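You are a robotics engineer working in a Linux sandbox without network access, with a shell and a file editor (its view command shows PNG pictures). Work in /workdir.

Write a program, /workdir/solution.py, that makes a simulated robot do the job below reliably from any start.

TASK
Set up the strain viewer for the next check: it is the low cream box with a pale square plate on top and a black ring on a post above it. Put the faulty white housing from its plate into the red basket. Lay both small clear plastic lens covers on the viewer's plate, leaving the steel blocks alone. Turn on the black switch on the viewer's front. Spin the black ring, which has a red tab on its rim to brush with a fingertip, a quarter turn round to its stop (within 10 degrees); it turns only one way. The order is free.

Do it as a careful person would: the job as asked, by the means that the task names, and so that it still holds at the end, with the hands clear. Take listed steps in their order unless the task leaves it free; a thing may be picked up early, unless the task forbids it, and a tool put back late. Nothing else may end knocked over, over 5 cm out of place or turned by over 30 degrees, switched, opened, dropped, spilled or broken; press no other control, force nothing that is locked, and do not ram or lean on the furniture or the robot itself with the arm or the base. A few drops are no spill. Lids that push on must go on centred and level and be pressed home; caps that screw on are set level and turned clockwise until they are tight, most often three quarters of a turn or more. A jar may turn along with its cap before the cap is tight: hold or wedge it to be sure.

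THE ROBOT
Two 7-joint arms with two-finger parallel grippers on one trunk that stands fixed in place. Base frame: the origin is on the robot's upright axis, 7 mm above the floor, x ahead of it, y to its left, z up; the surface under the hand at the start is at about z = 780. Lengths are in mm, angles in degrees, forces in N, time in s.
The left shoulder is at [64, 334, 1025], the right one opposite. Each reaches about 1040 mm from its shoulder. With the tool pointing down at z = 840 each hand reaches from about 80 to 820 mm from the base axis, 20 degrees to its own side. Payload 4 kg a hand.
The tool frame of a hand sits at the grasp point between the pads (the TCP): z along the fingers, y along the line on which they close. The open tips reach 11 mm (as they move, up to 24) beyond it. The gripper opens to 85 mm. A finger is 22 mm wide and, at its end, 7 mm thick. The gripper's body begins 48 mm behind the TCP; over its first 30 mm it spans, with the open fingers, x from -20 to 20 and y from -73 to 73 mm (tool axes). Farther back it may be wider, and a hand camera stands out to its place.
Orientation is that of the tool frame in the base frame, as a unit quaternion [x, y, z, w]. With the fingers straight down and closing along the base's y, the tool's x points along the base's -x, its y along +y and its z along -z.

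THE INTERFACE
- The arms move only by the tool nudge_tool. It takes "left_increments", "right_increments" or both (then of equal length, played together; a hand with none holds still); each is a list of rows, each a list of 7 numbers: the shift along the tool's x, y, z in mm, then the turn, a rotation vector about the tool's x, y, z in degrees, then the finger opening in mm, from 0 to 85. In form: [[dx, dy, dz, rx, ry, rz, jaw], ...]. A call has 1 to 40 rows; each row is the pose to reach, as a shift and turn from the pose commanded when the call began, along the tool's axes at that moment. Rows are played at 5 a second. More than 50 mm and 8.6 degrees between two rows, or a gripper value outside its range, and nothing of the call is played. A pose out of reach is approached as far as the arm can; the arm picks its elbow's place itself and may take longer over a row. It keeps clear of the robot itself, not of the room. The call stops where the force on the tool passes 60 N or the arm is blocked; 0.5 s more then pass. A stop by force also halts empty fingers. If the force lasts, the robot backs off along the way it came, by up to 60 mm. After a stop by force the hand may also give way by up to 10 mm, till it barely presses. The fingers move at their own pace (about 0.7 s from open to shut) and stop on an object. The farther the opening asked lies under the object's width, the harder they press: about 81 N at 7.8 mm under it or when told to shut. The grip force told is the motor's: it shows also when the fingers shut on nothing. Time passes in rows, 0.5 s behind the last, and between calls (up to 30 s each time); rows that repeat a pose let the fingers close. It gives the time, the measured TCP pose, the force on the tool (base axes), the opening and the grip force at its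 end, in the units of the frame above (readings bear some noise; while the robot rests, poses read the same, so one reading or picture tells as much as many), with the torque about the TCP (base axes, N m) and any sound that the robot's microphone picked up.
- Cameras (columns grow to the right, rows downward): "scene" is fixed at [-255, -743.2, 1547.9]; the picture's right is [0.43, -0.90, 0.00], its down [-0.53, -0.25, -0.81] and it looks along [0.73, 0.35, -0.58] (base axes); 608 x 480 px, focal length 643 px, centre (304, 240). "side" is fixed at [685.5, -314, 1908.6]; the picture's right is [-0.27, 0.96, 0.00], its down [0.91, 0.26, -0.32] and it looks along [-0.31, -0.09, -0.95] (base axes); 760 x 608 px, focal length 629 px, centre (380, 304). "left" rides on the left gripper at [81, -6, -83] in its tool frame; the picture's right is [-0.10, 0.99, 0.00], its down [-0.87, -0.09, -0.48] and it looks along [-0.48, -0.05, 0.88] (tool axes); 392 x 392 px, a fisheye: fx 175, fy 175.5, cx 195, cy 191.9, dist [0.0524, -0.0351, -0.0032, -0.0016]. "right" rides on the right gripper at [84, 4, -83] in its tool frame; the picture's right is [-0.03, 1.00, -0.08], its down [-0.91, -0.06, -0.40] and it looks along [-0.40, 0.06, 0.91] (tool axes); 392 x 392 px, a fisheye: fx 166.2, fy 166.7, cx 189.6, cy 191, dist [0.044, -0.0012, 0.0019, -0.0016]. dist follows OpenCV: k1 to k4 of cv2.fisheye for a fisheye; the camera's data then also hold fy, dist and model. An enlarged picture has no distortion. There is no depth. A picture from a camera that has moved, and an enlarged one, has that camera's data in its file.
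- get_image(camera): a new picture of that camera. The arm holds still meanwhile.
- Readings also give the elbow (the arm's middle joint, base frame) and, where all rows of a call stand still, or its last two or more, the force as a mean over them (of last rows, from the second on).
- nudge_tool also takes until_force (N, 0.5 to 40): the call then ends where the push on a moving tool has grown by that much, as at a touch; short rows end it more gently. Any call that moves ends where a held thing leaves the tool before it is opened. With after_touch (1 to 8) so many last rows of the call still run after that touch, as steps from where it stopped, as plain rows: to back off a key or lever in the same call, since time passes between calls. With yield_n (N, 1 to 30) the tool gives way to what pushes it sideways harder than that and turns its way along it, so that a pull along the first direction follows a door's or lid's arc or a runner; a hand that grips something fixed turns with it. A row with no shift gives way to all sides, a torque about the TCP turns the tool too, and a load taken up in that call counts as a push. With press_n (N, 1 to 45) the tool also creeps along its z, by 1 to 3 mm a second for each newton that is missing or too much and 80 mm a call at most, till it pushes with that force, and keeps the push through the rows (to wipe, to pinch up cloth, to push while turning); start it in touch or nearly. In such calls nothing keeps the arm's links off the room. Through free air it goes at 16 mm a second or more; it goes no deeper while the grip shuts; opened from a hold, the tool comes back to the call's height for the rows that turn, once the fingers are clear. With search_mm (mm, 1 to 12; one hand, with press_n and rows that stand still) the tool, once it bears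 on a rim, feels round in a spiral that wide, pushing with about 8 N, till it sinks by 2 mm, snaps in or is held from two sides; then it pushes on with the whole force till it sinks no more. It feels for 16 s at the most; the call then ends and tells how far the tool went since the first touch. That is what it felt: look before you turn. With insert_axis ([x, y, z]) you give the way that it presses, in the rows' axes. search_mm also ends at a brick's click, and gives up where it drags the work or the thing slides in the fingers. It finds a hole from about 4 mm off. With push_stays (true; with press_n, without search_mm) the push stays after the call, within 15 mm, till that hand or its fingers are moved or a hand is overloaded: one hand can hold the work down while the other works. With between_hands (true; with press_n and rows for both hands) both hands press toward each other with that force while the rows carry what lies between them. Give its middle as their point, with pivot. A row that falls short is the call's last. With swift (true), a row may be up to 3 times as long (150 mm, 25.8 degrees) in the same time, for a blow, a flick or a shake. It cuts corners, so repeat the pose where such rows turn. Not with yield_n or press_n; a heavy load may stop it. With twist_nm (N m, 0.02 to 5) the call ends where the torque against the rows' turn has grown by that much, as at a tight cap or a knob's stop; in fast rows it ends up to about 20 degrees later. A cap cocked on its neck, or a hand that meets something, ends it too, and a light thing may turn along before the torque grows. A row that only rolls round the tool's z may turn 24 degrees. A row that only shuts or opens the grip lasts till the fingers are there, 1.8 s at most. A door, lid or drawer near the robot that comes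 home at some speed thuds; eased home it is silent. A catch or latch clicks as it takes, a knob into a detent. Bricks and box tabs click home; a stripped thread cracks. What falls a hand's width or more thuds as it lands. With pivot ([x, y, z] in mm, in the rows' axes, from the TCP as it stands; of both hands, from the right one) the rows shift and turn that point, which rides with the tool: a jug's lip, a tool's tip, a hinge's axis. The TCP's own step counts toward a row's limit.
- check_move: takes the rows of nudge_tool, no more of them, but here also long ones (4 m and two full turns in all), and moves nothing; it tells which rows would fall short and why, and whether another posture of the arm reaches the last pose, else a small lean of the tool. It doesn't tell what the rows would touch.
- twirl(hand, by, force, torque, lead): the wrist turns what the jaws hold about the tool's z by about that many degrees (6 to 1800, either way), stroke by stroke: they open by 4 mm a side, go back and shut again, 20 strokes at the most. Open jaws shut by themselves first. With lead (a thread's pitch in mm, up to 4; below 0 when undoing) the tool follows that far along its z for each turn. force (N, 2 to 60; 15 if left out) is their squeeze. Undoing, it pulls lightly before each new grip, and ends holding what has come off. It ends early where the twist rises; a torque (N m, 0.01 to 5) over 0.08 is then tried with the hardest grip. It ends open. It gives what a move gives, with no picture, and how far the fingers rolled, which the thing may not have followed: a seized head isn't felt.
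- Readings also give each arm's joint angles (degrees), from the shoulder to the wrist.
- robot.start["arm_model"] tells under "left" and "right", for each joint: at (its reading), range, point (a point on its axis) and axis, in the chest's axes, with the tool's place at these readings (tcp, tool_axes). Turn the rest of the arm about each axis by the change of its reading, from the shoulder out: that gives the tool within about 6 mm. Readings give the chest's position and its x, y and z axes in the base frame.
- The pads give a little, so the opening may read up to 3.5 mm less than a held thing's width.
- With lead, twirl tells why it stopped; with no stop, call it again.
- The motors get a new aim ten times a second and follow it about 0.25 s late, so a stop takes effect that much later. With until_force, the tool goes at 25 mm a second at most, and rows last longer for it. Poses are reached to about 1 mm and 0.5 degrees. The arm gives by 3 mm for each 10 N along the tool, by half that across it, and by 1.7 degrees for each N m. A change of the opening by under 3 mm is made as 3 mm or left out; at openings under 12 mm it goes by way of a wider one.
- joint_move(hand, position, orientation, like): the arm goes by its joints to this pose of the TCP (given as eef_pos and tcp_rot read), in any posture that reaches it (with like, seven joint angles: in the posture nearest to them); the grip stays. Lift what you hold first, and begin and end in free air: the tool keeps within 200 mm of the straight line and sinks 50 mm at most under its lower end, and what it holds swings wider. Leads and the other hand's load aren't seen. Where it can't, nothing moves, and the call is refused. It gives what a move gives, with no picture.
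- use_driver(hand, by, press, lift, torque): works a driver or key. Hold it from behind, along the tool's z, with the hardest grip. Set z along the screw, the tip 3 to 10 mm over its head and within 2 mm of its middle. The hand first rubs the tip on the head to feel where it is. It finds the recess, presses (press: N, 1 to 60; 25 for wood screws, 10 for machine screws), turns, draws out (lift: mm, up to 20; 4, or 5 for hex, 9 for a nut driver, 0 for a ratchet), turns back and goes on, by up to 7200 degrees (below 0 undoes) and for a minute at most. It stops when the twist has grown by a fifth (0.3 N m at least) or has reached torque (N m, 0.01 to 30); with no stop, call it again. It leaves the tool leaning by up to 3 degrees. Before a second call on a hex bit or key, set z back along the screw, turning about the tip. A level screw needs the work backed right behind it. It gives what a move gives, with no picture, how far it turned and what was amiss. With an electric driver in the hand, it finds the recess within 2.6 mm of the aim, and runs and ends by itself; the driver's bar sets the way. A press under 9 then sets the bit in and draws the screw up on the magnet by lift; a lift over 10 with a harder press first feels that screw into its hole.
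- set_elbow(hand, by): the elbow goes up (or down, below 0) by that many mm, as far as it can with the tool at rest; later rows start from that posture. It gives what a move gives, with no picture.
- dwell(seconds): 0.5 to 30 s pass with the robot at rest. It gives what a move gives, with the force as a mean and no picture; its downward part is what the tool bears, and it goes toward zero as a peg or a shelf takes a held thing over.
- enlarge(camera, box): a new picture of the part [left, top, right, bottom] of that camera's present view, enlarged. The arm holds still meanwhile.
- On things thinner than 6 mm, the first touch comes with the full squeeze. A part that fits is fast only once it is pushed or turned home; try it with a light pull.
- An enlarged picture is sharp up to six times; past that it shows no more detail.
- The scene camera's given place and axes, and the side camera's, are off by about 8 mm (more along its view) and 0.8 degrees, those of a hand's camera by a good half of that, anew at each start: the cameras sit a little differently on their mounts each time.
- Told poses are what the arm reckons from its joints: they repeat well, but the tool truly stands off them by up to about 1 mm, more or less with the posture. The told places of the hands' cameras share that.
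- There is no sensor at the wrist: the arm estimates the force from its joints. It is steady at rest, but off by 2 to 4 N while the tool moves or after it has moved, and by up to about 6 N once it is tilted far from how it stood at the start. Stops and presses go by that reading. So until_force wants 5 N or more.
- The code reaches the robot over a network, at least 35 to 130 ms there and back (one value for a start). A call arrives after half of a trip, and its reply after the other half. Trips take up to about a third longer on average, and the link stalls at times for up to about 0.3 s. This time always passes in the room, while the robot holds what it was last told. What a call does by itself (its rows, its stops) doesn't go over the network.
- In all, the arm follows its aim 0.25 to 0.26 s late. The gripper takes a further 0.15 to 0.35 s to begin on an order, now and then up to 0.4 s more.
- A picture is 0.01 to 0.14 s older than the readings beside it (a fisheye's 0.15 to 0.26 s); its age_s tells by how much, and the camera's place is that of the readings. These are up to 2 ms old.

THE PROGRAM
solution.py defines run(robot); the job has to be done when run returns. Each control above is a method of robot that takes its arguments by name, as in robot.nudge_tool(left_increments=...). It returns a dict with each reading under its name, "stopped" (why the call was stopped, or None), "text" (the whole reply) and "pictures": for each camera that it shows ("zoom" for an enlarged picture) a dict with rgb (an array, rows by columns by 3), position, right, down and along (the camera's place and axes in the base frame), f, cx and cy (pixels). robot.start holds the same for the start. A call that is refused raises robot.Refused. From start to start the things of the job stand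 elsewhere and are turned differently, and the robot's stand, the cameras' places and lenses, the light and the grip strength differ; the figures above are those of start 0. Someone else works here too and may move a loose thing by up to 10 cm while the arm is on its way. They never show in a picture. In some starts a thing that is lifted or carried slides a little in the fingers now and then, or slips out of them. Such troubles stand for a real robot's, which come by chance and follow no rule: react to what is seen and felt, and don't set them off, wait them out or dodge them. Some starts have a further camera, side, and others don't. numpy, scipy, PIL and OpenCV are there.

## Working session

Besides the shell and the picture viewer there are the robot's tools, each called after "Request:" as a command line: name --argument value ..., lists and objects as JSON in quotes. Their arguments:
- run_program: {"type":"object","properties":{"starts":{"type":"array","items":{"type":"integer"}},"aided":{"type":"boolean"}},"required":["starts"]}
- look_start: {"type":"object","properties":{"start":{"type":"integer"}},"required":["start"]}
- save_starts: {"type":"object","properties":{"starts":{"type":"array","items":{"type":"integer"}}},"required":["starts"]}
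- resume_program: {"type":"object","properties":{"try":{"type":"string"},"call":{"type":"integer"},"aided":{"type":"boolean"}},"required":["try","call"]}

Start 0 reads:
time: 0.0
left_eef_pos: [369.8, -69.6, 1210.3]
left_tcp_rot: [0.0, 1.0, 0.0, 0.0]
left_ft_force: [0.0, 0.0, 0.0]
left_ft_torque: [0.0, 0.0, 0.0]
left_width: 85.1
left_gripper_force: 0.0
left_joint angles: [47.0, 32.9, -16.0, 31.4, 9.6, 116.4, 123.8]
left_elbow: [218.9, 168.1, 1379.1]
right_eef_pos: [324.2, -436.2, 1188.8]
right_tcp_rot: [0.002, 1.0, 0.0, 0.0]
right_ft_force: [0.0, 0.0, 0.0]
right_ft_torque: [0.0, 0.0, 0.0]
right_width: 85.1
right_gripper_force: 0.0
right_joint angles: [-31.3, -3.2, -8.4, 83.3, -0.5, 99.9, -157.3]
right_elbow: [35.8, -322.1, 1444.9]
chest position: [-0.1, -0.1, 1024.8]
chest axes: [[1.0, -0.0004, 0.0], [0.0004, 1.0, 0.0], [0.0, 0.0, 1.0]]
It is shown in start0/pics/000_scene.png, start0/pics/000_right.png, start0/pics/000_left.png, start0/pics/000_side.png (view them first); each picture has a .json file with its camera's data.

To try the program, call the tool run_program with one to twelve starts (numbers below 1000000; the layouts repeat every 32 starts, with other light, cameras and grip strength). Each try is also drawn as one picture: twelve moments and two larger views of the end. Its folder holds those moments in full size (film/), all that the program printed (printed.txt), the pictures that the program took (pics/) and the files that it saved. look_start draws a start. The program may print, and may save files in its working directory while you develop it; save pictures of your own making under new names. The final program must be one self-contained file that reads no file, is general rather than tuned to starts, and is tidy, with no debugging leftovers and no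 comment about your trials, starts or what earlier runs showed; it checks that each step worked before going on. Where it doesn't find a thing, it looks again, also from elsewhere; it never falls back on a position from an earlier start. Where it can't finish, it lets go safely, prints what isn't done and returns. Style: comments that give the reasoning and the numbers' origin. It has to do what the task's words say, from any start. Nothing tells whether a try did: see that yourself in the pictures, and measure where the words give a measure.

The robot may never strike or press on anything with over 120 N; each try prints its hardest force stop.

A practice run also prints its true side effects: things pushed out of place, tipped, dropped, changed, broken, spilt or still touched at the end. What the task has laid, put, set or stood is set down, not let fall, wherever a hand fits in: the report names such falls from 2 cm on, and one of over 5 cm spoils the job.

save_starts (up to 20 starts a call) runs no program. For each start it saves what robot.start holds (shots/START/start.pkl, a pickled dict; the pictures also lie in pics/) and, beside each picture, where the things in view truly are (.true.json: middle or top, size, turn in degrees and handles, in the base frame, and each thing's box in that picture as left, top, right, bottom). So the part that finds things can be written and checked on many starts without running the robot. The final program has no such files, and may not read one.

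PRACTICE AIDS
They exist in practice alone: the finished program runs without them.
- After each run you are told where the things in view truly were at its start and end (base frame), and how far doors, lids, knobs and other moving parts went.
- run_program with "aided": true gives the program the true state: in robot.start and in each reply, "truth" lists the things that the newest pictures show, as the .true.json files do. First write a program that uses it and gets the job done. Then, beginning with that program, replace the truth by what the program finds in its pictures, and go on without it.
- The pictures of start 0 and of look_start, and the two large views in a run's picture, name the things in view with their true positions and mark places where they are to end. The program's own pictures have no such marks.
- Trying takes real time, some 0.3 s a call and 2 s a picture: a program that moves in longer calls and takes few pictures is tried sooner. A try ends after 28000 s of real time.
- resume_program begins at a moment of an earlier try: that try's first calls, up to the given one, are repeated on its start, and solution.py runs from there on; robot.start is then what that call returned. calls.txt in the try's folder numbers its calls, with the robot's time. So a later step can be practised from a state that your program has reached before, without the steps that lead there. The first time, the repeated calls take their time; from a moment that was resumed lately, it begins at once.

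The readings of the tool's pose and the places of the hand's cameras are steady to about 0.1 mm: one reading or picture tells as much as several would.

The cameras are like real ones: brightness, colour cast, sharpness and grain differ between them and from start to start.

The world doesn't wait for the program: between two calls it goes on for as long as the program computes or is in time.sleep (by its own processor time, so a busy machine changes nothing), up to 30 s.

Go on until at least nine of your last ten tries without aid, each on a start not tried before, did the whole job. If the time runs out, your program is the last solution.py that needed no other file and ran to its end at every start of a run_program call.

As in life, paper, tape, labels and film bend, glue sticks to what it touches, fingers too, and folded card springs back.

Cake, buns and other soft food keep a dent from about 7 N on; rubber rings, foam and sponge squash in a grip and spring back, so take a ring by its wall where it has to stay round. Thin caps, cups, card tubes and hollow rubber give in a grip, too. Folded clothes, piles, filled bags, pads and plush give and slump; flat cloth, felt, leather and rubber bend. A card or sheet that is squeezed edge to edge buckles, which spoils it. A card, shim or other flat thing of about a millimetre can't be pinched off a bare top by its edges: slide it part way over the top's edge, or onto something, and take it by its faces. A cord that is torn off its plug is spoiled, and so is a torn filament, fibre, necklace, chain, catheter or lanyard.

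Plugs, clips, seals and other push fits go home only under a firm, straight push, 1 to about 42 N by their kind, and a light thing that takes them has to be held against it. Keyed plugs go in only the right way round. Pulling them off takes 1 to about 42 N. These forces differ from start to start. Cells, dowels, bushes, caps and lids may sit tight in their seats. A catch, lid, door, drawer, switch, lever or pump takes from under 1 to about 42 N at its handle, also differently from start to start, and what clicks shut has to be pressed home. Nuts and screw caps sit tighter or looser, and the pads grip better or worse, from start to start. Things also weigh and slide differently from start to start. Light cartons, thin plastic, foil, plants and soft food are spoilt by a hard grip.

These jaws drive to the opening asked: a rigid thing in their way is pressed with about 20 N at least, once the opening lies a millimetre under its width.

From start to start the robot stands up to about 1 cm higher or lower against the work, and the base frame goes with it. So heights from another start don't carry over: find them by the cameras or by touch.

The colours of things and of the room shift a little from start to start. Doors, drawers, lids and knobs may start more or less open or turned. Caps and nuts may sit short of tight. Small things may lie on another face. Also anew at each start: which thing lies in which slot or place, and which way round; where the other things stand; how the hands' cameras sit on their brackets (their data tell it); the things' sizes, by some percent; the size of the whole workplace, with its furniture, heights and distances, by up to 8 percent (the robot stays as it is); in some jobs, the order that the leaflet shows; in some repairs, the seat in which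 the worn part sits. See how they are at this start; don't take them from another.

```bash
cd /workdir; ls -laR . | head -50; cat start0/pics/*.json; nproc; free -g; python3 -c "import cv2, scipy, numpy; print(cv2.__version__, scipy.__version__, numpy.__version__)"; pip list 2>/dev/null
```

```text
.:
total 16
drwxr-xr-x  4 agent agent 4096 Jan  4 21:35 .
drwxr-xr-x 22 root  root  4096 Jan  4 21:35 ..
drwxr-xr-x  2 agent agent 4096 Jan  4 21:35 pics
drwxr-xr-x  3 agent agent 4096 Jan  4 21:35 start0

./pics:
total 8
drwxr-xr-x 2 agent agent 4096 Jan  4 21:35 .
drwxr-xr-x 4 agent agent 4096 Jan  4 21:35 ..

./start0:
total 12
drwxr-xr-x 3 agent agent 4096 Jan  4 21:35 .
drwxr-xr-x 4 agent agent 4096 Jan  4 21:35 ..
drwxr-xr-x 2 agent agent 4096 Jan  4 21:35 pics

./start0/pics:
total 1360
drwxr-xr-x 2 agent agent   4096 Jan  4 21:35 .
drwxr-xr-x 3 agent agent   4096 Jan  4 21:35 ..
-rw-r--r-- 1 agent agent    274 Jan  1  1970 000_left.json
-rw-r--r-- 1 agent agent 195208 Jan  1  1970 000_left.png
-rw-r--r-- 1 agent agent    271 Jan  1  1970 000_right.json
-rw-r--r-- 1 agent agent 204938 Jan  1  1970 000_right.png
-rw-r--r-- 1 agent agent    196 Jan  1  1970 000_scene.json
-rw-r--r-- 1 agent agent 365501 Jan  1  1970 000_scene.png
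-rw-r--r-- 1 agent agent    197 Jan  1  1970 000_side.json
-rw-r--r-- 1 agent agent 591201 Jan  1  1970 000_side.png
{"position": [289.1, -75.8, 1293.4], "right": [0.1031, 0.9946, 0.0042], "down": [0.8715, -0.0924, 0.4817], "along": [0.4795, -0.046, -0.8764], "f": 175.0, "cx": 195.0, "cy": 191.9, "fy": 175.5, "dist": [0.0524, -0.0351, -0.0032, -0.0016], "model": "fisheye", "age_s": 0.216}{"position": [240.0, -432.3, 1271.5], "right": [0.0349, 0.9961, 0.082], "down": [0.9135, -0.065, 0.4015], "along": [0.4053, 0.0609, -0.9121], "f": 166.2, "cx": 189.6, "cy": 191.0, "fy": 166.7, "dist": [0.044, -0.0012, 0.0019, -0.0016], "model": "fisheye", "age_s": 0.186}{"position": [-255.0, -743.2, 1547.9], "right": [0.429, -0.9033, 0.0], "down": [-0.5278, -0.2507, -0.8115], "along": [0.733, 0.3481, -0.5843], "f": 642.9, "cx": 304.0, "cy": 240.0, "age_s": 0.027}{"position": [685.5, -314.0, 1908.6], "right": [-0.2724, 0.9622, 0.0], "down": [0.9104, 0.2577, -0.3238], "along": [-0.3116, -0.0882, -0.9461], "f": 629.4, "cx": 380.0, "cy": 304.0, "age_s": 0.027}2
               total        used        free      shared  buff/cache   available
Mem:               3           0           3           0           0           3
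Swap:              0           0           0
4.12.0 1.16.1 2.3.5
```

View /workdir/start0/pics/000_scene.png

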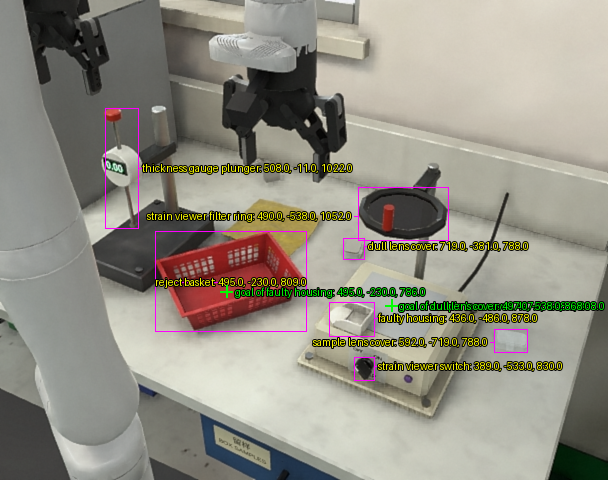

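View /workdir/start0/pics/000_side.png

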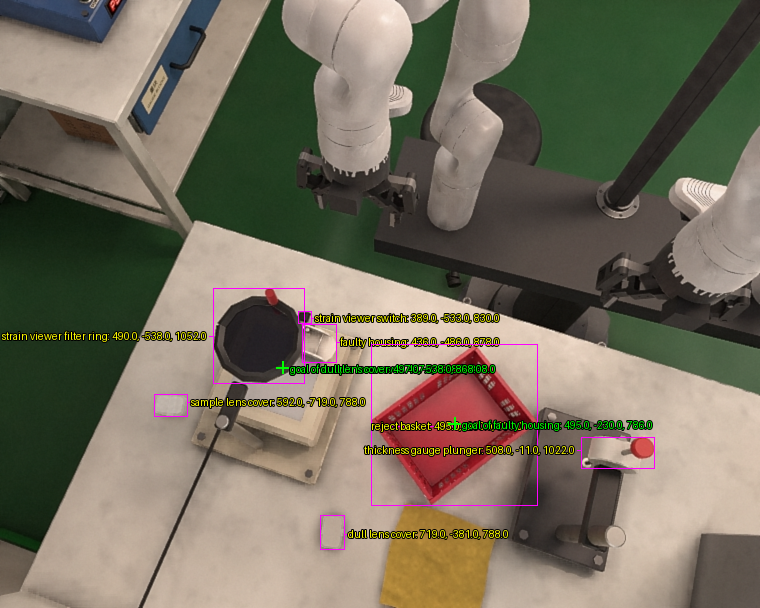

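View /workdir/start0/pics/000_left.png

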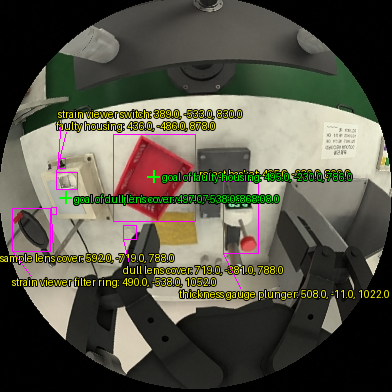

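View /workdir/start0/pics/000_right.png

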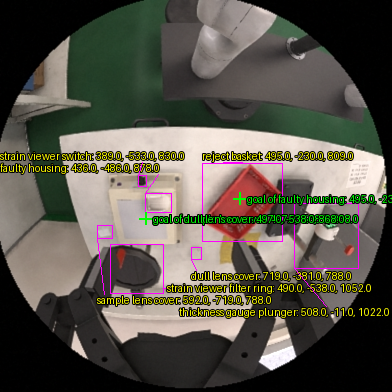

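Request:
save_starts --starts '[0,1,2,3,4,5,6,7,8,9,10,11,12,13,14,15,16,17,18,19]'

```text
shots/0: start.pkl, pics/000_scene.true.json, pics/000_right.true.json, pics/000_left.true.json, pics/000_side.true.json
shots/1: start.pkl, pics/000_scene.true.json, pics/000_right.true.json, pics/000_left.true.json, pics/000_side.true.json
shots/2: start.pkl, pics/000_scene.true.json, pics/000_right.true.json, pics/000_left.true.json, pics/000_side.true.json
shots/3: start.pkl, pics/000_scene.true.json, pics/000_right.true.json, pics/000_left.true.json, pics/000_side.true.json
shots/4: start.pkl, pics/000_scene.true.json, pics/000_right.true.json, pics/000_left.true.json, pics/000_side.true.json
shots/5: start.pkl, pics/000_scene.true.json, pics/000_right.true.json, pics/000_left.true.json, pics/000_side.true.json
shots/6: start.pkl, pics/000_scene.true.json, pics/000_right.true.json, pics/000_left.true.json, pics/000_side.true.json
shots/7: start.pkl, pics/000_scene.true.json, pics/000_right.true.json, pics/000_left.true.json, pics/000_side.true.json
shots/8: start.pkl, pics/000_scene.true.json, pics/000_right.true.json, pics/000_left.true.json, pics/000_side.true.json
shots/9: start.pkl, pics/000_scene.true.json, pics/000_right.true.json, pics/000_left.true.json, pics/000_side.true.json
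shots/10: start.pkl, pics/000_scene.true.json, pics/000_right.true.json, pics/000_left.true.json, pics/000_side.true.json
shots/11: start.pkl, pics/000_scene.true.json, pics/000_right.true.json, pics/000_left.true.json, pics/000_side.true.json
shots/12: start.pkl, pics/000_scene.true.json, pics/000_right.true.json, pics/000_left.true.json, pics/000_side.true.json
shots/13: start.pkl, pics/000_scene.true.json, pics/000_right.true.json, pics/000_left.true.json, pics/000_side.true.json
shots/14: start.pkl, pics/000_scene.true.json, pics/000_right.true.json, pics/000_left.true.json, pics/000_side.true.json
shots/15: start.pkl, pics/000_scene.true.json, pics/000_right.true.json, pics/000_left.true.json, pics/000_side.true.json
shots/16: start.pkl, pics/000_scene.true.json, pics/000_right.true.json, pics/000_left.true.json, pics/000_side.true.json
shots/17: start.pkl, pics/000_scene.true.json, pics/000_right.true.json, pics/000_left.true.json, pics/000_side.true.json
shots/18: start.pkl, pics/000_scene.true.json, pics/000_right.true.json, pics/000_left.true.json, pics/000_side.true.json
shots/19: start.pkl, pics/000_scene.true.json, pics/000_right.true.json, pics/000_left.true.json, pics/000_side.true.json
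```

```bash
cd /workdir; ls shots/0/pics shots/1/pics; cat shots/0/pics/000_scene.true.json; echo; python3 -c "
import pickle
d=pickle.load(open('shots/0/start.pkl','rb'))
for k,v in d.items():
    if k=='pictures':
        for c,p in v.items(): print(c,{a:(b.shape if a=='rgb' else b) for a,b in p.items()})
    else: print(k,v)
"
```

```text
shots/0/pics:
000_left.json
000_left.png
000_left.true.json
000_right.json
000_right.png
000_right.true.json
000_scene.json
000_scene.png
000_scene.true.json
000_side.json
000_side.png
000_side.true.json

shots/1/pics:
000_left.json
000_left.png
000_left.true.json
000_right.json
000_right.png
000_right.true.json
000_scene.json
000_scene.png
000_scene.true.json
000_side.json
000_side.png
000_side.true.json
{"time_s": 0.0, "things": [{"name": "faulty housing", "centre": [436.0, -486.0, 878.0], "size": [64.0, 46.0, 19.0], "yaw": 85.0, "tilt": 0, "foot_top_z": [868.0, 887.0], "box": [329, 302, 374, 336]}, {"name": "reject basket", "centre": [495.0, -230.0, 809.0], "size": [226.0, 169.0, 59.0], "yaw": 141.0, "tilt": 0, "foot_top_z": [780.0, 838.0], "box": [155, 231, 306, 331]}, {"name": "sample lens cover", "centre": [592.0, -719.0, 788.0], "size": [50.0, 33.0, 15.0], "yaw": -80.0, "tilt": 0, "foot_top_z": [780.0, 795.0], "box": [494, 329, 527, 352]}, {"name": "strain viewer stage", "top": [497.0, -538.0, 868.0], "size": [115.0, 115.0], "yaw": -93.0}, {"name": "dull lens cover", "centre": [719.0, -381.0, 788.0], "size": [50.0, 33.0, 15.0], "yaw": 10.0, "tilt": 0, "foot_top_z": [780.0, 795.0], "box": [343, 238, 364, 259]}, {"name": "strain viewer switch", "centre": [389.0, -533.0, 830.0], "handles": [[383.0, -532.0, 830.0]], "moves": "turns", "axis": [1.0, -0.05, 0.0], "pivot": [401.0, -533.0, 830.0], "now": 0.0, "shut_open": [0.0, 90.0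], "box": [354, 357, 374, 380]}, {"name": "strain viewer filter ring", "centre": [490.0, -538.0, 1052.0], "handles": [[435.0, -535.0, 1079.0]], "moves": "turns", "axis": [0.0, 0.0, 1.0], "pivot": [492.0, -538.0, 1051.0], "now": 0.0, "shut_open": [0.0, 90.0], "box": [358, 187, 448, 240]}, {"name": "thickness gauge plunger", "centre": [508.0, -11.0, 1022.0], "handles": [[508.0, -11.0, 1096.0]], "moves": "slides", "axis": [0.0, 0.0, -1.0], "now": -0.0, "shut_open": [0.0, 43.0], "box": [105, 108, 138, 228]}]}
stopped None
text time: 0.0
left_eef_pos: [369.8, -69.6, 1210.3]
left_tcp_rot: [0.0, 1.0, 0.0, 0.0]
left_ft_force: [0.0, 0.0, 0.0]
left_ft_torque: [0.0, 0.0, 0.0]
left_width: 85.1
left_gripper_force: 0.0
left_joint angles: [47.0, 32.9, -16.0, 31.4, 9.6, 116.4, 123.8]
left_elbow: [218.9, 168.1, 1379.1]
right_eef_pos: [324.2, -436.2, 1188.8]
right_tcp_rot: [0.002, 1.0, 0.0, 0.0]
right_ft_force: [0.0, 0.0, 0.0]
right_ft_torque: [0.0, 0.0, 0.0]
right_width: 85.1
right_gripper_force: 0.0
right_joint angles: [-31.3, -3.2, -8.4, 83.3, -0.5, 99.9, -157.3]
right_elbow: [35.8, -322.1, 1444.9]
chest position: [-0.1, -0.1, 1024.8]
chest axes: [[1.0, -0.0004, 0.0], [0.0004, 1.0, 0.0], [0.0, 0.0, 1.0]]
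time 0.0
left_eef_pos [369.8, -69.6, 1210.3]
left_tcp_rot [0.0, 1.0, 0.0, 0.0]
left_ft_force [0.0, 0.0, 0.0]
left_ft_torque [0.0, 0.0, 0.0]
left_width 85.1
left_gripper_force 0.0
left_joint angles [47.0, 32.9, -16.0, 31.4, 9.6, 116.4, 123.8]
left_elbow [218.9, 168.1, 1379.1]
right_eef_pos [324.2, -436.2, 1188.8]
right_tcp_rot [0.002, 1.0, 0.0, 0.0]
right_ft_force [0.0, 0.0, 0.0]
right_ft_torque [0.0, 0.0, 0.0]
right_width 85.1
right_gripper_force 0.0
right_joint angles [-31.3, -3.2, -8.4, 83.3, -0.5, 99.9, -157.3]
right_elbow [35.8, -322.1, 1444.9]
chest position [-0.1, -0.1, 1024.8]
chest axes [[1.0, -0.0004, 0.0], [0.0004, 1.0, 0.0], [0.0, 0.0, 1.0]]
scene {'position': array([-255. , -743.2, 1547.9]), 'right': array([ 0.429 , -0.9033,  0.    ]), 'down': array([-0.5278, -0.2507, -0.8115]), 'along': array([ 0.733 ,  0.3481, -0.5843]), 'f': 642.9, 'cx': 304.0, 'cy': 240.0, 'age_s': 0.027, 'rgb': (480, 608, 3)}
right {'position': array([ 240. , -432.3, 1271.5]), 'right': array([0.0349, 0.9961, 0.082 ]), 'down': array([ 0.9135, -0.065 ,  0.4015]), 'along': array([ 0.4053,  0.0609, -0.9121]), 'f': 166.2, 'cx': 189.6, 'cy': 191.0, 'fy': 166.7, 'dist': array([ 0.044 , -0.0012,  0.0019, -0.0016]), 'model': 'fisheye', 'age_s': 0.186, 'rgb': (392, 392, 3)}
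left {'position': array([ 289.1,  -75.8, 1293.4]), 'right': array([0.1031, 0.9946, 0.0042]), 'down': array([ 0.8715, -0.0924,  0.4817]), 'along': array([ 0.4795, -0.046 , -0.8764]), 'f': 175.0, 'cx': 195.0, 'cy': 191.9, 'fy': 175.5, 'dist': array([ 0.0524, -0.0351, -0.0032, -0.0016]), 'model': 'fisheye', 'age_s': 0.216, 'rgb': (392, 392, 3)}
side {'position': array([ 685.5, -314. , 1908.6]), 'right': array([-0.2724,  0.9622,  0.    ]), 'down': array([ 0.9104,  0.2577, -0.3238]), 'along': array([-0.3116, -0.0882, -0.9461]), 'f': 629.4, 'cx': 380.0, 'cy': 304.0, 'age_s': 0.027, 'rgb': (608, 760, 3)}
arm_model {'left': {'at': [46.99, 32.9, -15.98, 31.4, 9.63, 116.4, 123.79], 'range': [[-175.0, 175.0], [-126.0, 126.0], [-175.0, 175.0], [2.0, 145.0], [-175.0, 175.0], [-117.0, 117.0], [-175.0, 175.0]], 'point': [[60.0, 330.0, -128.4], [63.9, 333.7, 0.0], [146.5, 254.5, 176.6], [219.0, 167.8, 354.2], [317.3, 9.5, 447.9], [370.0, -69.4, 494.9], [369.8, -69.5, 327.5]], 'axis': [[0.0, 0.0, -1.0], [0.7313, 0.6821, 0.0], [0.3705, -0.3972, 0.8396], [0.8607, 0.4867, -0.1496], [0.4982, -0.7444, 0.4446], [0.831, 0.5563, 0.0003], [0.0001, 0.0002, -1.0]], 'slides': [False, False, False, False, False, False, False], 'tcp': [369.9, -69.5, 185.4], 'tool_axes': [[-1.0, -0.0001, -0.0001], [-0.0001, 1.0, 0.0002], [0.0001, 0.0002, -1.0]]}, 'right': {'at': [-31.33, -3.18, -8.39, 83.32, -0.49, 99.88, -157.29], 'range': [[-175.0, 175.0], [-126.0, 126.0], [-175.0, 175.0], [2.0, 145.0], [-175.0, 175.0], [-117.0, 117.0], [-175.0, 175.0]], 'point': [[60.0, -330.0, -128.4], [57.2, -334.6, 0.0], [43.9, -334.0, 210.1], [36.4, -322.0, 420.1], [228.2, -396.0, 455.6], [324.4, -436.4, 473.7], [324.4, -436.1, 306.2]], 'axis': [[0.0, 0.0, 1.0], [0.52, 0.8542, 0.0], [0.0474, -0.0288, -0.9985], [0.39, 0.9208, -0.0081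], [-0.9078, 0.383, -0.1707], [0.3886, 0.9214, 0.0004], [0.0006, -0.0007, 1.0]], 'slides': [False, False, False, False, False, False, False], 'tcp': [324.3, -436.0, 164.2], 'tool_axes': [[-1.0, 0.0027, 0.0006], [0.0027, 1.0, 0.0007], [-0.0006, 0.0007, -1.0]]}}
```

Request:
save_starts --starts '[20,21,22,23,24,25,26,27,28,29,30,31,32,33,34,35,36,37,38,39]'

```text
shots/20: start.pkl, pics/000_scene.true.json, pics/000_right.true.json, pics/000_left.true.json, pics/000_side.true.json
shots/21: start.pkl, pics/000_scene.true.json, pics/000_right.true.json, pics/000_left.true.json, pics/000_side.true.json
shots/22: start.pkl, pics/000_scene.true.json, pics/000_right.true.json, pics/000_left.true.json, pics/000_side.true.json
shots/23: start.pkl, pics/000_scene.true.json, pics/000_right.true.json, pics/000_left.true.json, pics/000_side.true.json
shots/24: start.pkl, pics/000_scene.true.json, pics/000_right.true.json, pics/000_left.true.json, pics/000_side.true.json
shots/25: start.pkl, pics/000_scene.true.json, pics/000_right.true.json, pics/000_left.true.json, pics/000_side.true.json
shots/26: start.pkl, pics/000_scene.true.json, pics/000_right.true.json, pics/000_left.true.json, pics/000_side.true.json
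shots/27: start.pkl, pics/000_scene.true.json, pics/000_right.true.json, pics/000_left.true.json, pics/000_side.true.json
shots/28: start.pkl, pics/000_scene.true.json, pics/000_right.true.json, pics/000_left.true.json, pics/000_side.true.json
shots/29: start.pkl, pics/000_scene.true.json, pics/000_right.true.json, pics/000_left.true.json, pics/000_side.true.json
shots/30: start.pkl, pics/000_scene.true.json, pics/000_right.true.json, pics/000_left.true.json, pics/000_side.true.json
shots/31: start.pkl, pics/000_scene.true.json, pics/000_right.true.json, pics/000_left.true.json, pics/000_side.true.json
shots/32: start.pkl, pics/000_scene.true.json, pics/000_right.true.json, pics/000_left.true.json, pics/000_side.true.json
shots/33: start.pkl, pics/000_scene.true.json, pics/000_right.true.json, pics/000_left.true.json, pics/000_side.true.json
shots/34: start.pkl, pics/000_scene.true.json, pics/000_right.true.json, pics/000_left.true.json, pics/000_side.true.json
shots/35: start.pkl, pics/000_scene.true.json, pics/000_right.true.json, pics/000_left.true.json, pics/000_side.true.json
shots/36: start.pkl, pics/000_scene.true.json, pics/000_right.true.json, pics/000_left.true.json, pics/000_side.true.json
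shots/37: start.pkl, pics/000_scene.true.json, pics/000_right.true.json, pics/000_left.true.json, pics/000_side.true.json
shots/38: start.pkl, pics/000_scene.true.json, pics/000_right.true.json, pics/000_left.true.json, pics/000_side.true.json
shots/39: start.pkl, pics/000_scene.true.json, pics/000_right.true.json, pics/000_left.true.json, pics/000_side.true.json
```

```bash
cd /workdir; mkdir -p dev; cat > dev/truths.py <<'E'
import json,glob,pickle,os
import numpy as np
def truth(s):
    T={}
    for f in glob.glob(f'/workdir/shots/{s}/pics/*.true.json'):
        for t in json.load(open(f))['things']:
            T[t['name']]=t
    return T
def start(s): return pickle.load(open(f'/workdir/shots/{s}/start.pkl','rb'))
if __name__=='__main__':
  for s in range(40):
    T=truth(s); d=start(s)
    print('==',s,'side' in d, 'L',d['left_eef_pos'],'R',d['right_eef_pos'],'scene',d['scene']['position'], d['scene']['rgb'].shape, d['scene']['f'])
    for n,t in sorted(T.items()):
        print('   ',n[-14:],*[f"{v}" for k,v in t.items() if k in('centre','top','size','yaw','handles','axis','pivot','now','shut_open','tilt')])
E
python3 dev/truths.py | sed 's/\.0//g' | head -190
```

```text
Traceback (most recent call last):
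  File "/workdir/dev/truths.py", line 13, in <module>
    print('==',s,'side' in d, 'L',d['left_eef_pos'],'R',d['right_eef_pos'],'scene',d['scene']['position'], d['scene']['rgb'].shape, d['scene']['f'])
                                                                                   ~^^^^^^^^^
KeyError: 'scene'
```

```bash
cd /workdir; cat > dev/truths.py <<'E'
import json,glob,pickle,os
import numpy as np
def truth(s):
    T={}
    for f in glob.glob(f'/workdir/shots/{s}/pics/*.true.json'):
        for t in json.load(open(f))['things']:
            T[t['name']]=t
    return T
def start(s): return pickle.load(open(f'/workdir/shots/{s}/start.pkl','rb'))
if __name__=='__main__':
  I=lambda v: ','.join(str(int(round(x))) for x in np.atleast_1d(v))
  names=set()
  for s in range(40):
    T=truth(s); d=start(s); P=d['pictures']; names|=set(T)
    st=T['strain viewer stage']; o=np.array(st['top']); sw=T['strain viewer switch']; rg=T['strain viewer filter ring']; h=T['faulty housing']
    a=np.radians(st['yaw']+90); R=np.array([[np.cos(a),np.sin(a),0],[-np.sin(a),np.cos(a),0],[0,0,1]])
    L=lambda p:I(R@(np.array(p)-o))
    print(s,'S' if 'side' in P else '-', 'st',I(o),I(st['size'][0]),I(st['yaw']+90),'|sw',L(sw['pivot']),L(sw['handles'][0]),sw['now'],I(sw['shut_open']),'|rg',L(rg['pivot']),L(rg['handles'][0]),rg['now'],I(rg['axis'][2]),I(rg['shut_open']),'|h',L(h['centre']),I(h['size']),I(h['yaw']-st['yaw']-90))
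  print(names)
  for s in range(40):
    T=truth(s); d=start(s); P=d['pictures']
    print(s,'L',I(d['left_eef_pos']),'R',I(d['right_eef_pos']),'cam',I(P['scene']['position']),*[f"|{n[:4]} {I(T[n]['centre'])} {I(T[n]['size'])} {I(T[n]['yaw'])} {T[n]['tilt']}" if n in T else '|none' for n in ('reject basket','sample lens cover','dull lens cover')])
E
python3 dev/truths.py
```

```text
0 S st 497,-538,868 115 -3 |sw -96,0,-38 -114,0,-38 0.0 0,90 |rg -5,0,183 -62,0,211 0.0 1 0,90 |h -64,49,10 64,46,19 88
1 S st 595,-549,983 129 2 |sw -108,0,-43 -128,-1,-43 0.0 0,90 |rg -5,0,206 -70,-1,237 0.0 1 0,90 |h 65,-43,10 72,52,22 -101
2 S st 509,-572,966 127 -2 |sw -106,1,-42 -126,1,-42 0.0 0,90 |rg -5,0,203 -69,1,234 0.0 1 0,90 |h 45,52,11 71,51,21 -147
3 S st 567,-481,938 124 225 |sw -103,0,-42 -123,0,-42 0.0 0,90 |rg -6,0,197 -67,-1,227 0.0 1 0,90 |h 42,-54,10 69,50,21 -274
4 S st 510,-489,954 125 2 |sw -104,0,-42 -124,-1,-42 0.0 0,90 |rg -5,0,199 -68,-1,229 0.0 1 0,90 |h 31,53,10 70,50,21 14
5 S st 529,-448,860 114 6 |sw -95,0,-38 -113,0,-38 0.0 0,90 |rg -5,0,181 -61,-1,208 0.0 1 0,90 |h 60,58,9 64,46,19 -12
6 S st 669,-545,957 126 6 |sw -106,0,-42 -126,0,-42 0.0 0,90 |rg -6,1,200 -68,0,231 0.0 1 0,90 |h 54,13,10 70,50,21 -107
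7 S st 643,-584,868 114 4 |sw -95,0,-39 -113,0,-39 0.0 0,90 |rg -5,0,182 -62,0,209 0.0 1 0,90 |h 46,45,9 64,46,19 132
8 S st 489,-603,947 124 -1 |sw -104,-1,-41 -123,-1,-41 0.0 0,90 |rg -5,0,198 -67,0,228 0.0 1 0,90 |h -44,-70,11 69,50,21 -29
9 S st 623,-505,978 128 5 |sw -107,0,-42 -127,0,-42 0.0 0,90 |rg -6,0,205 -70,0,236 0.0 1 0,90 |h -58,-70,11 72,51,21 -115
10 S st 494,-562,885 116 1 |sw -97,0,-39 -115,0,-39 0.0 0,90 |rg -5,0,185 -63,0,213 0.0 1 0,90 |h -19,60,10 65,46,19 115
11 S st 518,-613,868 114 3 |sw -95,1,-38 -113,1,-38 0.0 0,90 |rg -5,0,182 -62,0,209 0.0 1 0,90 |h -4,47,9 64,46,19 155
12 S st 492,-637,846 111 -6 |sw -92,-1,-37 -111,-1,-37 0.0 0,90 |rg -4,1,177 -60,0,204 0.0 1 0,90 |h -55,19,9 62,45,19 178
13 S st 511,-613,868 116 -2 |sw -96,1,-38 -114,1,-38 0.0 0,90 |rg -4,0,184 -62,1,212 0.0 1 0,90 |h 35,40,10 65,46,19 -99
14 S st 524,-703,841 111 -5 |sw -92,0,-37 -110,0,-37 0.0 0,90 |rg -5,0,177 -60,0,203 0.0 1 0,90 |h 8,-40,9 62,44,18 104
15 S st 278,-725,986 130 186 |sw -107,1,-43 -129,1,-43 0.0 0,90 |rg -5,1,206 -70,1,238 0.0 1 0,90 |h -30,-53,11 72,52,22 -156
16 S st 504,-704,871 113 1 |sw -94,0,-37 -112,0,-37 0.0 0,90 |rg -4,0,181 -61,0,208 0.0 1 0,90 |h 63,-11,10 63,45,19 60
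17 S st 473,-478,833 111 2 |sw -92,-1,-37 -110,0,-37 0.0 0,90 |rg -5,0,176 -60,0,202 0.0 1 0,90 |h 25,52,9 62,44,18 -60
18 S st 586,-669,880 115 1 |sw -96,0,-38 -114,0,-38 0.0 0,90 |rg -5,0,183 -62,0,210 0.0 1 0,90 |h -39,-25,10 64,46,19 58
19 S st 628,-578,854 112 7 |sw -94,0,-37 -111,1,-37 0.0 0,90 |rg -5,0,179 -60,0,206 0.0 1 0,90 |h -29,-19,9 63,45,19 46
20 S st 492,-555,947 124 -2 |sw -103,1,-41 -122,1,-41 0.0 0,90 |rg -5,1,197 -67,1,227 0.0 1 0,90 |h -65,26,11 69,49,21 114
21 S st 527,-515,970 128 2 |sw -107,1,-43 -128,0,-43 0.0 0,90 |rg -6,0,204 -70,0,235 0.0 1 0,90 |h 29,21,11 72,51,21 -138
22 S st 437,-596,981 129 -2 |sw -108,-1,-43 -128,0,-43 0.0 0,90 |rg -5,0,206 -70,0,237 0.0 1 0,90 |h 76,34,9 72,52,22 79
23 S st 527,-455,883 115 7 |sw -96,1,-38 -114,1,-38 0.0 0,90 |rg -4,0,183 -62,1,211 0.0 1 0,90 |h 51,66,9 64,46,19 117
24 S st 574,-462,872 114 7 |sw -96,1,-38 -114,1,-38 0.0 0,90 |rg -5,0,182 -62,1,210 0.0 1 0,90 |h -28,-66,10 64,46,19 -112
25 S st 497,-564,874 115 -4 |sw -96,0,-38 -114,0,-38 0.0 0,90 |rg -5,1,183 -62,1,211 0.0 1 0,90 |h 53,3,10 64,46,19 24
26 S st 458,-555,877 115 0 |sw -96,-1,-38 -114,-1,-38 0.0 0,90 |rg -5,0,184 -62,0,212 0.0 1 0,90 |h 51,1,10 64,46,19 -57
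27 S st 663,418,962 126 -49 |sw -105,0,-42 -125,-2,-42 0.0 0,90 |rg -5,0,200 -68,-1,231 0.0 1 0,90 |h -27,63,10 70,50,21 -47
28 S st 441,-598,975 127 -6 |sw -107,0,-42 -127,0,-42 0.0 0,90 |rg -6,-1,202 -69,0,233 0.0 1 0,90 |h -45,-27,10 71,51,21 -115
29 S st 471,-605,980 128 -4 |sw -106,2,-43 -126,1,-43 0.0 0,90 |rg -5,1,203 -69,1,233 0.0 1 0,90 |h -31,-30,10 71,51,21 -21
30 S st 520,-525,854 113 3 |sw -94,0,-37 -112,0,-37 0.0 0,90 |rg -5,0,180 -61,0,207 0.0 1 0,90 |h -67,-1,10 63,45,19 -149
31 S st 458,-553,874 116 -1 |sw -96,0,-38 -115,1,-38 0.0 0,90 |rg -5,0,185 -63,0,213 0.0 1 0,90 |h -1,-32,10 65,46,19 -151
32 S st 497,-538,868 115 -3 |sw -96,0,-38 -114,0,-38 0.0 0,90 |rg -5,0,183 -62,0,211 0.0 1 0,90 |h -64,49,10 64,46,19 88
33 S st 595,-549,983 129 2 |sw -108,0,-43 -128,-1,-43 0.0 0,90 |rg -5,0,206 -70,-1,237 0.0 1 0,90 |h 64,-45,8 72,52,22 -101
34 S st 509,-572,966 127 -2 |sw -106,1,-42 -126,1,-42 0.0 0,90 |rg -5,0,203 -69,1,234 0.0 1 0,90 |h 45,52,11 71,51,21 -147
35 S st 567,-481,938 124 225 |sw -103,0,-42 -123,0,-42 0.0 0,90 |rg -6,0,197 -67,-1,227 0.0 1 0,90 |h 42,-54,10 69,50,21 -274
36 S st 510,-489,954 125 2 |sw -104,0,-42 -124,-1,-42 0.0 0,90 |rg -5,0,199 -68,-1,229 0.0 1 0,90 |h 31,53,10 70,50,21 14
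37 S st 529,-448,860 114 6 |sw -95,0,-38 -113,0,-38 0.0 0,90 |rg -5,0,181 -61,-1,208 0.0 1 0,90 |h 60,58,9 64,46,19 -12
38 S st 669,-545,957 126 6 |sw -106,0,-42 -126,0,-42 0.0 0,90 |rg -6,1,200 -68,0,231 0.0 1 0,90 |h 54,13,10 70,50,21 -107
39 S st 643,-584,868 114 4 |sw -95,0,-39 -113,0,-39 0.0 0,90 |rg -5,0,182 -62,0,209 0.0 1 0,90 |h 46,45,9 64,46,19 132
{'strain viewer filter ring', 'test bench third drawer', 'reject basket', 'sample lens cover', 'dull lens cover', 'force test stand crosshead', 'light booth light selector', 'colour record sheet', 'faulty housing', 'strain viewer stage', 'strain viewer switch', 'thickness gauge plunger', 'duster', 'force test stand down button'}
0 L 370,-70,1210 R 324,-436,1189 cam -255,-743,1548 |reje 495,-230,809 226,169,59 141 0 |samp 592,-719,788 50,33,15 -80 0 |dull 719,-381,788 50,33,15 10 0
1 L 374,336,1130 R 175,-658,1129 cam 409,-1123,1828 |reje 485,-177,917 254,190,66 176 0 |samp 536,-799,893 56,37,17 21 0 |dull 533,-329,893 56,37,17 -60 0
2 L 373,336,1130 R 164,-656,1129 cam 671,410,2048 |reje 435,-216,901 250,186,65 -8 0 |samp 308,-772,878 55,36,17 -54 0 |dull 891,-401,878 55,36,17 -144 0
3 L 374,336,1130 R 288,-358,1275 cam 842,255,2043 |reje 859,-626,874 244,182,63 -175 0 |samp 671,-264,851 54,35,17 17 0 |dull 397,-626,851 54,35,17 -111 0
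4 L 374,335,1129 R 164,-655,1129 cam 664,-1053,1658 |reje 316,-64,890 246,183,64 111 0 |samp 561,-668,866 54,35,17 -132 0 |dull 727,-273,866 54,35,17 48 0
5 L 371,-54,1179 R 376,-392,1179 cam 626,-1294,1884 |reje 398,-159,801 224,167,58 9 0 |samp 443,-605,780 49,32,15 51 0 |dull 877,-226,780 49,32,15 -66 0
6 L 374,336,1129 R 374,-335,1129 cam 532,630,2278 |reje 496,-287,892 248,185,64 14 0 |samp 480,-650,868 55,36,17 95 0 |dull 782,-298,868 55,36,17 -13 0
7 L 459,-24,1187 R 258,-380,1239 cam 1086,-1326,2330 |reje 594,-269,809 225,168,58 31 0 |samp 693,-747,787 50,32,15 114 0 |dull 826,-586,787 50,32,15 6 0
8 L 374,335,1130 R 172,-661,1130 cam 598,480,1946 |reje 323,-277,883 245,182,63 -88 0 |samp 278,-647,860 54,35,17 139 0 |dull 850,-319,860 54,35,17 -31 0
9 L 373,335,1129 R 164,-655,1130 cam 789,-1223,2169 |reje 449,-197,913 253,188,65 -1 0 |samp 594,-769,888 56,36,17 62 0 |dull 889,-331,888 56,36,17 -160 0
10 L 373,-46,1208 R 318,-332,1208 cam 567,223,1732 |reje 396,-274,826 228,170,59 -86 0 |samp 277,-590,804 50,33,15 -166 0 |dull 692,-521,804 50,33,15 -81 0
11 L 460,-8,1187 R 375,-393,1188 cam -42,-518,1808 |reje 398,-351,809 225,167,58 154 0 |samp 339,-721,788 49,32,15 86 0 |dull 801,-510,788 49,32,15 -112 0
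12 L 371,-59,1160 R 393,-488,1160 cam -92,-669,1742 |reje 416,-371,789 219,163,57 10 0 |samp 336,-785,768 48,32,15 -53 0 |dull 706,-528,768 48,32,15 72 0
13 L 459,-21,1190 R 370,-398,1190 cam -228,-624,1712 |reje 431,-288,809 227,169,59 164 0 |samp 329,-846,788 50,33,15 -25 0 |dull 758,-458,788 50,33,15 -20 0
14 L 457,-48,1156 R 328,-434,1191 cam 258,-1194,1597 |reje 420,-461,784 218,162,56 104 0 |samp 542,-874,764 48,31,15 122 0 |dull 730,-686,764 48,31,15 160 0
15 L 374,335,1130 R 373,-336,1129 cam 995,-1297,2093 |reje 349,-941,920 255,190,66 10 0 |samp 162,-464,896 56,37,17 146 0 |dull 54,-879,896 56,37,17 33 0
16 L 373,-45,1209 R 339,-425,1189 cam 704,50,1826 |reje 436,-439,813 223,166,58 -129 0 |samp 522,-944,792 49,32,15 47 0 |dull 817,-607,792 49,32,15 94 0
17 L 456,-62,1146 R 375,-393,1174 cam -139,-748,1605 |reje 466,-174,776 218,162,56 73 0 |samp 440,-634,755 48,31,15 160 0 |dull 798,-238,755 48,31,15 171 0
18 L 376,-23,1201 R 304,-451,1200 cam -179,-1017,2065 |reje 567,-304,821 226,168,58 -176 0 |samp 646,-882,800 50,33,15 -171 0 |dull 756,-465,800 50,33,15 -150 0
19 L 458,-41,1170 R 321,-438,1170 cam 749,-1028,1456 |reje 458,-376,797 221,164,57 -86 0 |samp 489,-639,776 49,32,15 -18 0 |dull 645,-206,776 49,32,15 -67 0
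20 L 373,336,1130 R 374,-335,1130 cam 657,-1414,1848 |reje 475,-282,884 243,181,63 -13 0 |samp 394,-748,861 54,35,16 127 0 |dull 657,-312,861 54,35,16 139 0
21 L 374,336,1130 R 165,-660,1129 cam 176,-1098,1797 |reje 425,-245,904 252,188,65 -10 0 |samp 298,-772,880 56,36,17 54 0 |dull 819,-511,880 56,36,17 -50 0
22 L 374,336,1130 R 164,-659,1129 cam 82,-1216,1720 |reje 436,-256,915 254,190,66 176 0 |samp 278,-855,890 56,37,17 15 0 |dull 343,-415,890 56,37,17 -56 0
23 L 372,-57,1204 R 326,-435,1204 cam 793,-1270,1899 |reje 355,-155,824 226,169,59 123 0 |samp 595,-671,802 50,33,15 6 0 |dull 810,-206,802 50,33,15 86 0
24 L 460,-5,1192 R 354,-412,1192 cam 593,-1277,1794 |reje 501,-221,814 225,168,58 113 0 |samp 443,-596,792 50,32,15 -104 0 |dull 796,-280,792 50,32,15 -56 0
25 L 371,-66,1196 R 318,-332,1233 cam 190,-1130,1493 |reje 398,-294,815 226,169,58 103 0 |samp 362,-707,794 50,33,15 -117 0 |dull 772,-448,794 50,33,15 17 0
26 L 376,-1,1238 R 280,-365,1251 cam -8,-1058,1628 |reje 374,-256,818 227,169,59 -76 0 |samp 360,-810,797 50,33,15 -35 0 |dull 692,-496,797 50,33,15 91 0
27 L 374,336,1129 R 374,-336,1129 cam 545,1222,2256 |reje 809,658,897 247,185,64 78 0 |samp 509,358,874 55,36,17 -18 0 |dull 927,199,874 55,36,17 -39 0
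28 L 374,335,1130 R 373,-335,1129 cam -61,-1264,2155 |reje 311,-302,910 250,186,65 69 0 |samp 349,-861,886 55,36,17 142 0 |dull 657,-483,886 55,36,17 -174 0
29 L 374,335,1130 R 373,-335,1130 cam -72,-879,1920 |reje 400,-300,914 251,187,65 92 0 |samp 293,-780,890 55,36,17 -142 0 |dull 677,-374,890 55,36,17 64 0
30 L 457,-51,1172 R 288,-359,1243 cam -423,-1099,1633 |reje 363,-207,796 222,166,57 -2 0 |samp 447,-686,775 49,32,15 -138 0 |dull 582,-327,775 49,32,15 -84 0
31 L 460,-16,1197 R 264,-376,1226 cam -199,-887,1588 |reje 288,-150,815 228,170,59 -93 0 |samp 413,-750,793 50,33,15 142 0 |dull 644,-324,793 50,33,15 -31 0
32 L 458,-39,1189 R 308,-447,1189 cam -227,-695,1622 |reje 495,-230,809 226,169,59 141 0 |samp 592,-719,788 50,33,15 -80 0 |dull 719,-381,788 50,33,15 10 0
33 L 374,335,1130 R 174,-658,1129 cam 413,540,1935 |reje 485,-177,917 254,190,66 176 0 |samp 536,-799,893 56,37,17 21 0 |dull 533,-329,893 56,37,17 -60 0
34 L 374,336,1130 R 164,-655,1129 cam 722,617,2326 |reje 435,-216,901 250,186,65 -8 0 |samp 308,-772,878 55,36,17 -54 0 |dull 891,-401,878 55,36,17 -144 0
35 L 374,335,1130 R 171,-662,1274 cam 708,810,2042 |reje 859,-626,874 244,182,63 -175 0 |samp 671,-264,851 54,35,17 17 0 |dull 397,-626,851 54,35,17 -111 0
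36 L 373,335,1130 R 164,-658,1129 cam 532,448,1963 |reje 316,-64,890 246,183,64 111 0 |samp 561,-668,866 54,35,17 -132 0 |dull 727,-273,866 54,35,17 48 0
37 L 459,-38,1178 R 378,-450,1178 cam 636,-1080,1579 |reje 398,-159,801 224,167,58 9 0 |samp 443,-605,780 49,32,15 51 0 |dull 877,-226,780 49,32,15 -66 0
38 L 373,335,1130 R 499,-335,1130 cam 730,-1131,2105 |reje 496,-287,892 248,185,64 14 0 |samp 480,-650,868 55,36,17 95 0 |dull 782,-298,868 55,36,17 -13 0
39 L 459,-6,1188 R 351,-458,1187 cam 628,234,1729 |reje 594,-269,809 225,168,58 31 0 |samp 693,-747,787 50,32,15 114 0 |dull 826,-586,787 50,32,15 6 0
```

```bash
cd /workdir; cat > dev/mont.py <<'E'
import cv2,sys,numpy as np
def mont(files,out,cols,w=None,labels=None):
    ims=[cv2.imread(f) if isinstance(f,str) else f for f in files]
    if w: ims=[cv2.resize(i,(w,int(i.shape[0]*w/i.shape[1])),interpolation=cv2.INTER_AREA if w<i.shape[1] else cv2.INTER_CUBIC) for i in ims]
    H=max(i.shape[0] for i in ims); W=max(i.shape[1] for i in ims)
    rows=(len(ims)+cols-1)//cols
    o=np.zeros((rows*H,cols*W,3),np.uint8)
    for k,i in enumerate(ims):
        i=i.copy()
        if i.ndim==2: i=cv2.cvtColor(i,cv2.COLOR_GRAY2BGR)
        if labels: cv2.putText(i,str(labels[k]),(4,16),0,0.55,(0,255,255),2)
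        o[k//cols*H:k//cols*H+i.shape[0],k%cols*W:k%cols*W+i.shape[1]]=i
    cv2.imwrite(out,o)
E
cd dev; python3 -c "
from mont import *
S=[1,2,3,4,7,15,19,27,30]
mont([f'../shots/{s}/pics/000_scene.png' for s in S],'m1.png',3,labels=S)
mont([f'../shots/{s}/pics/000_side.png' for s in S],'m2.png',3,w=608,labels=S)
"
```

```text
(no output)
```

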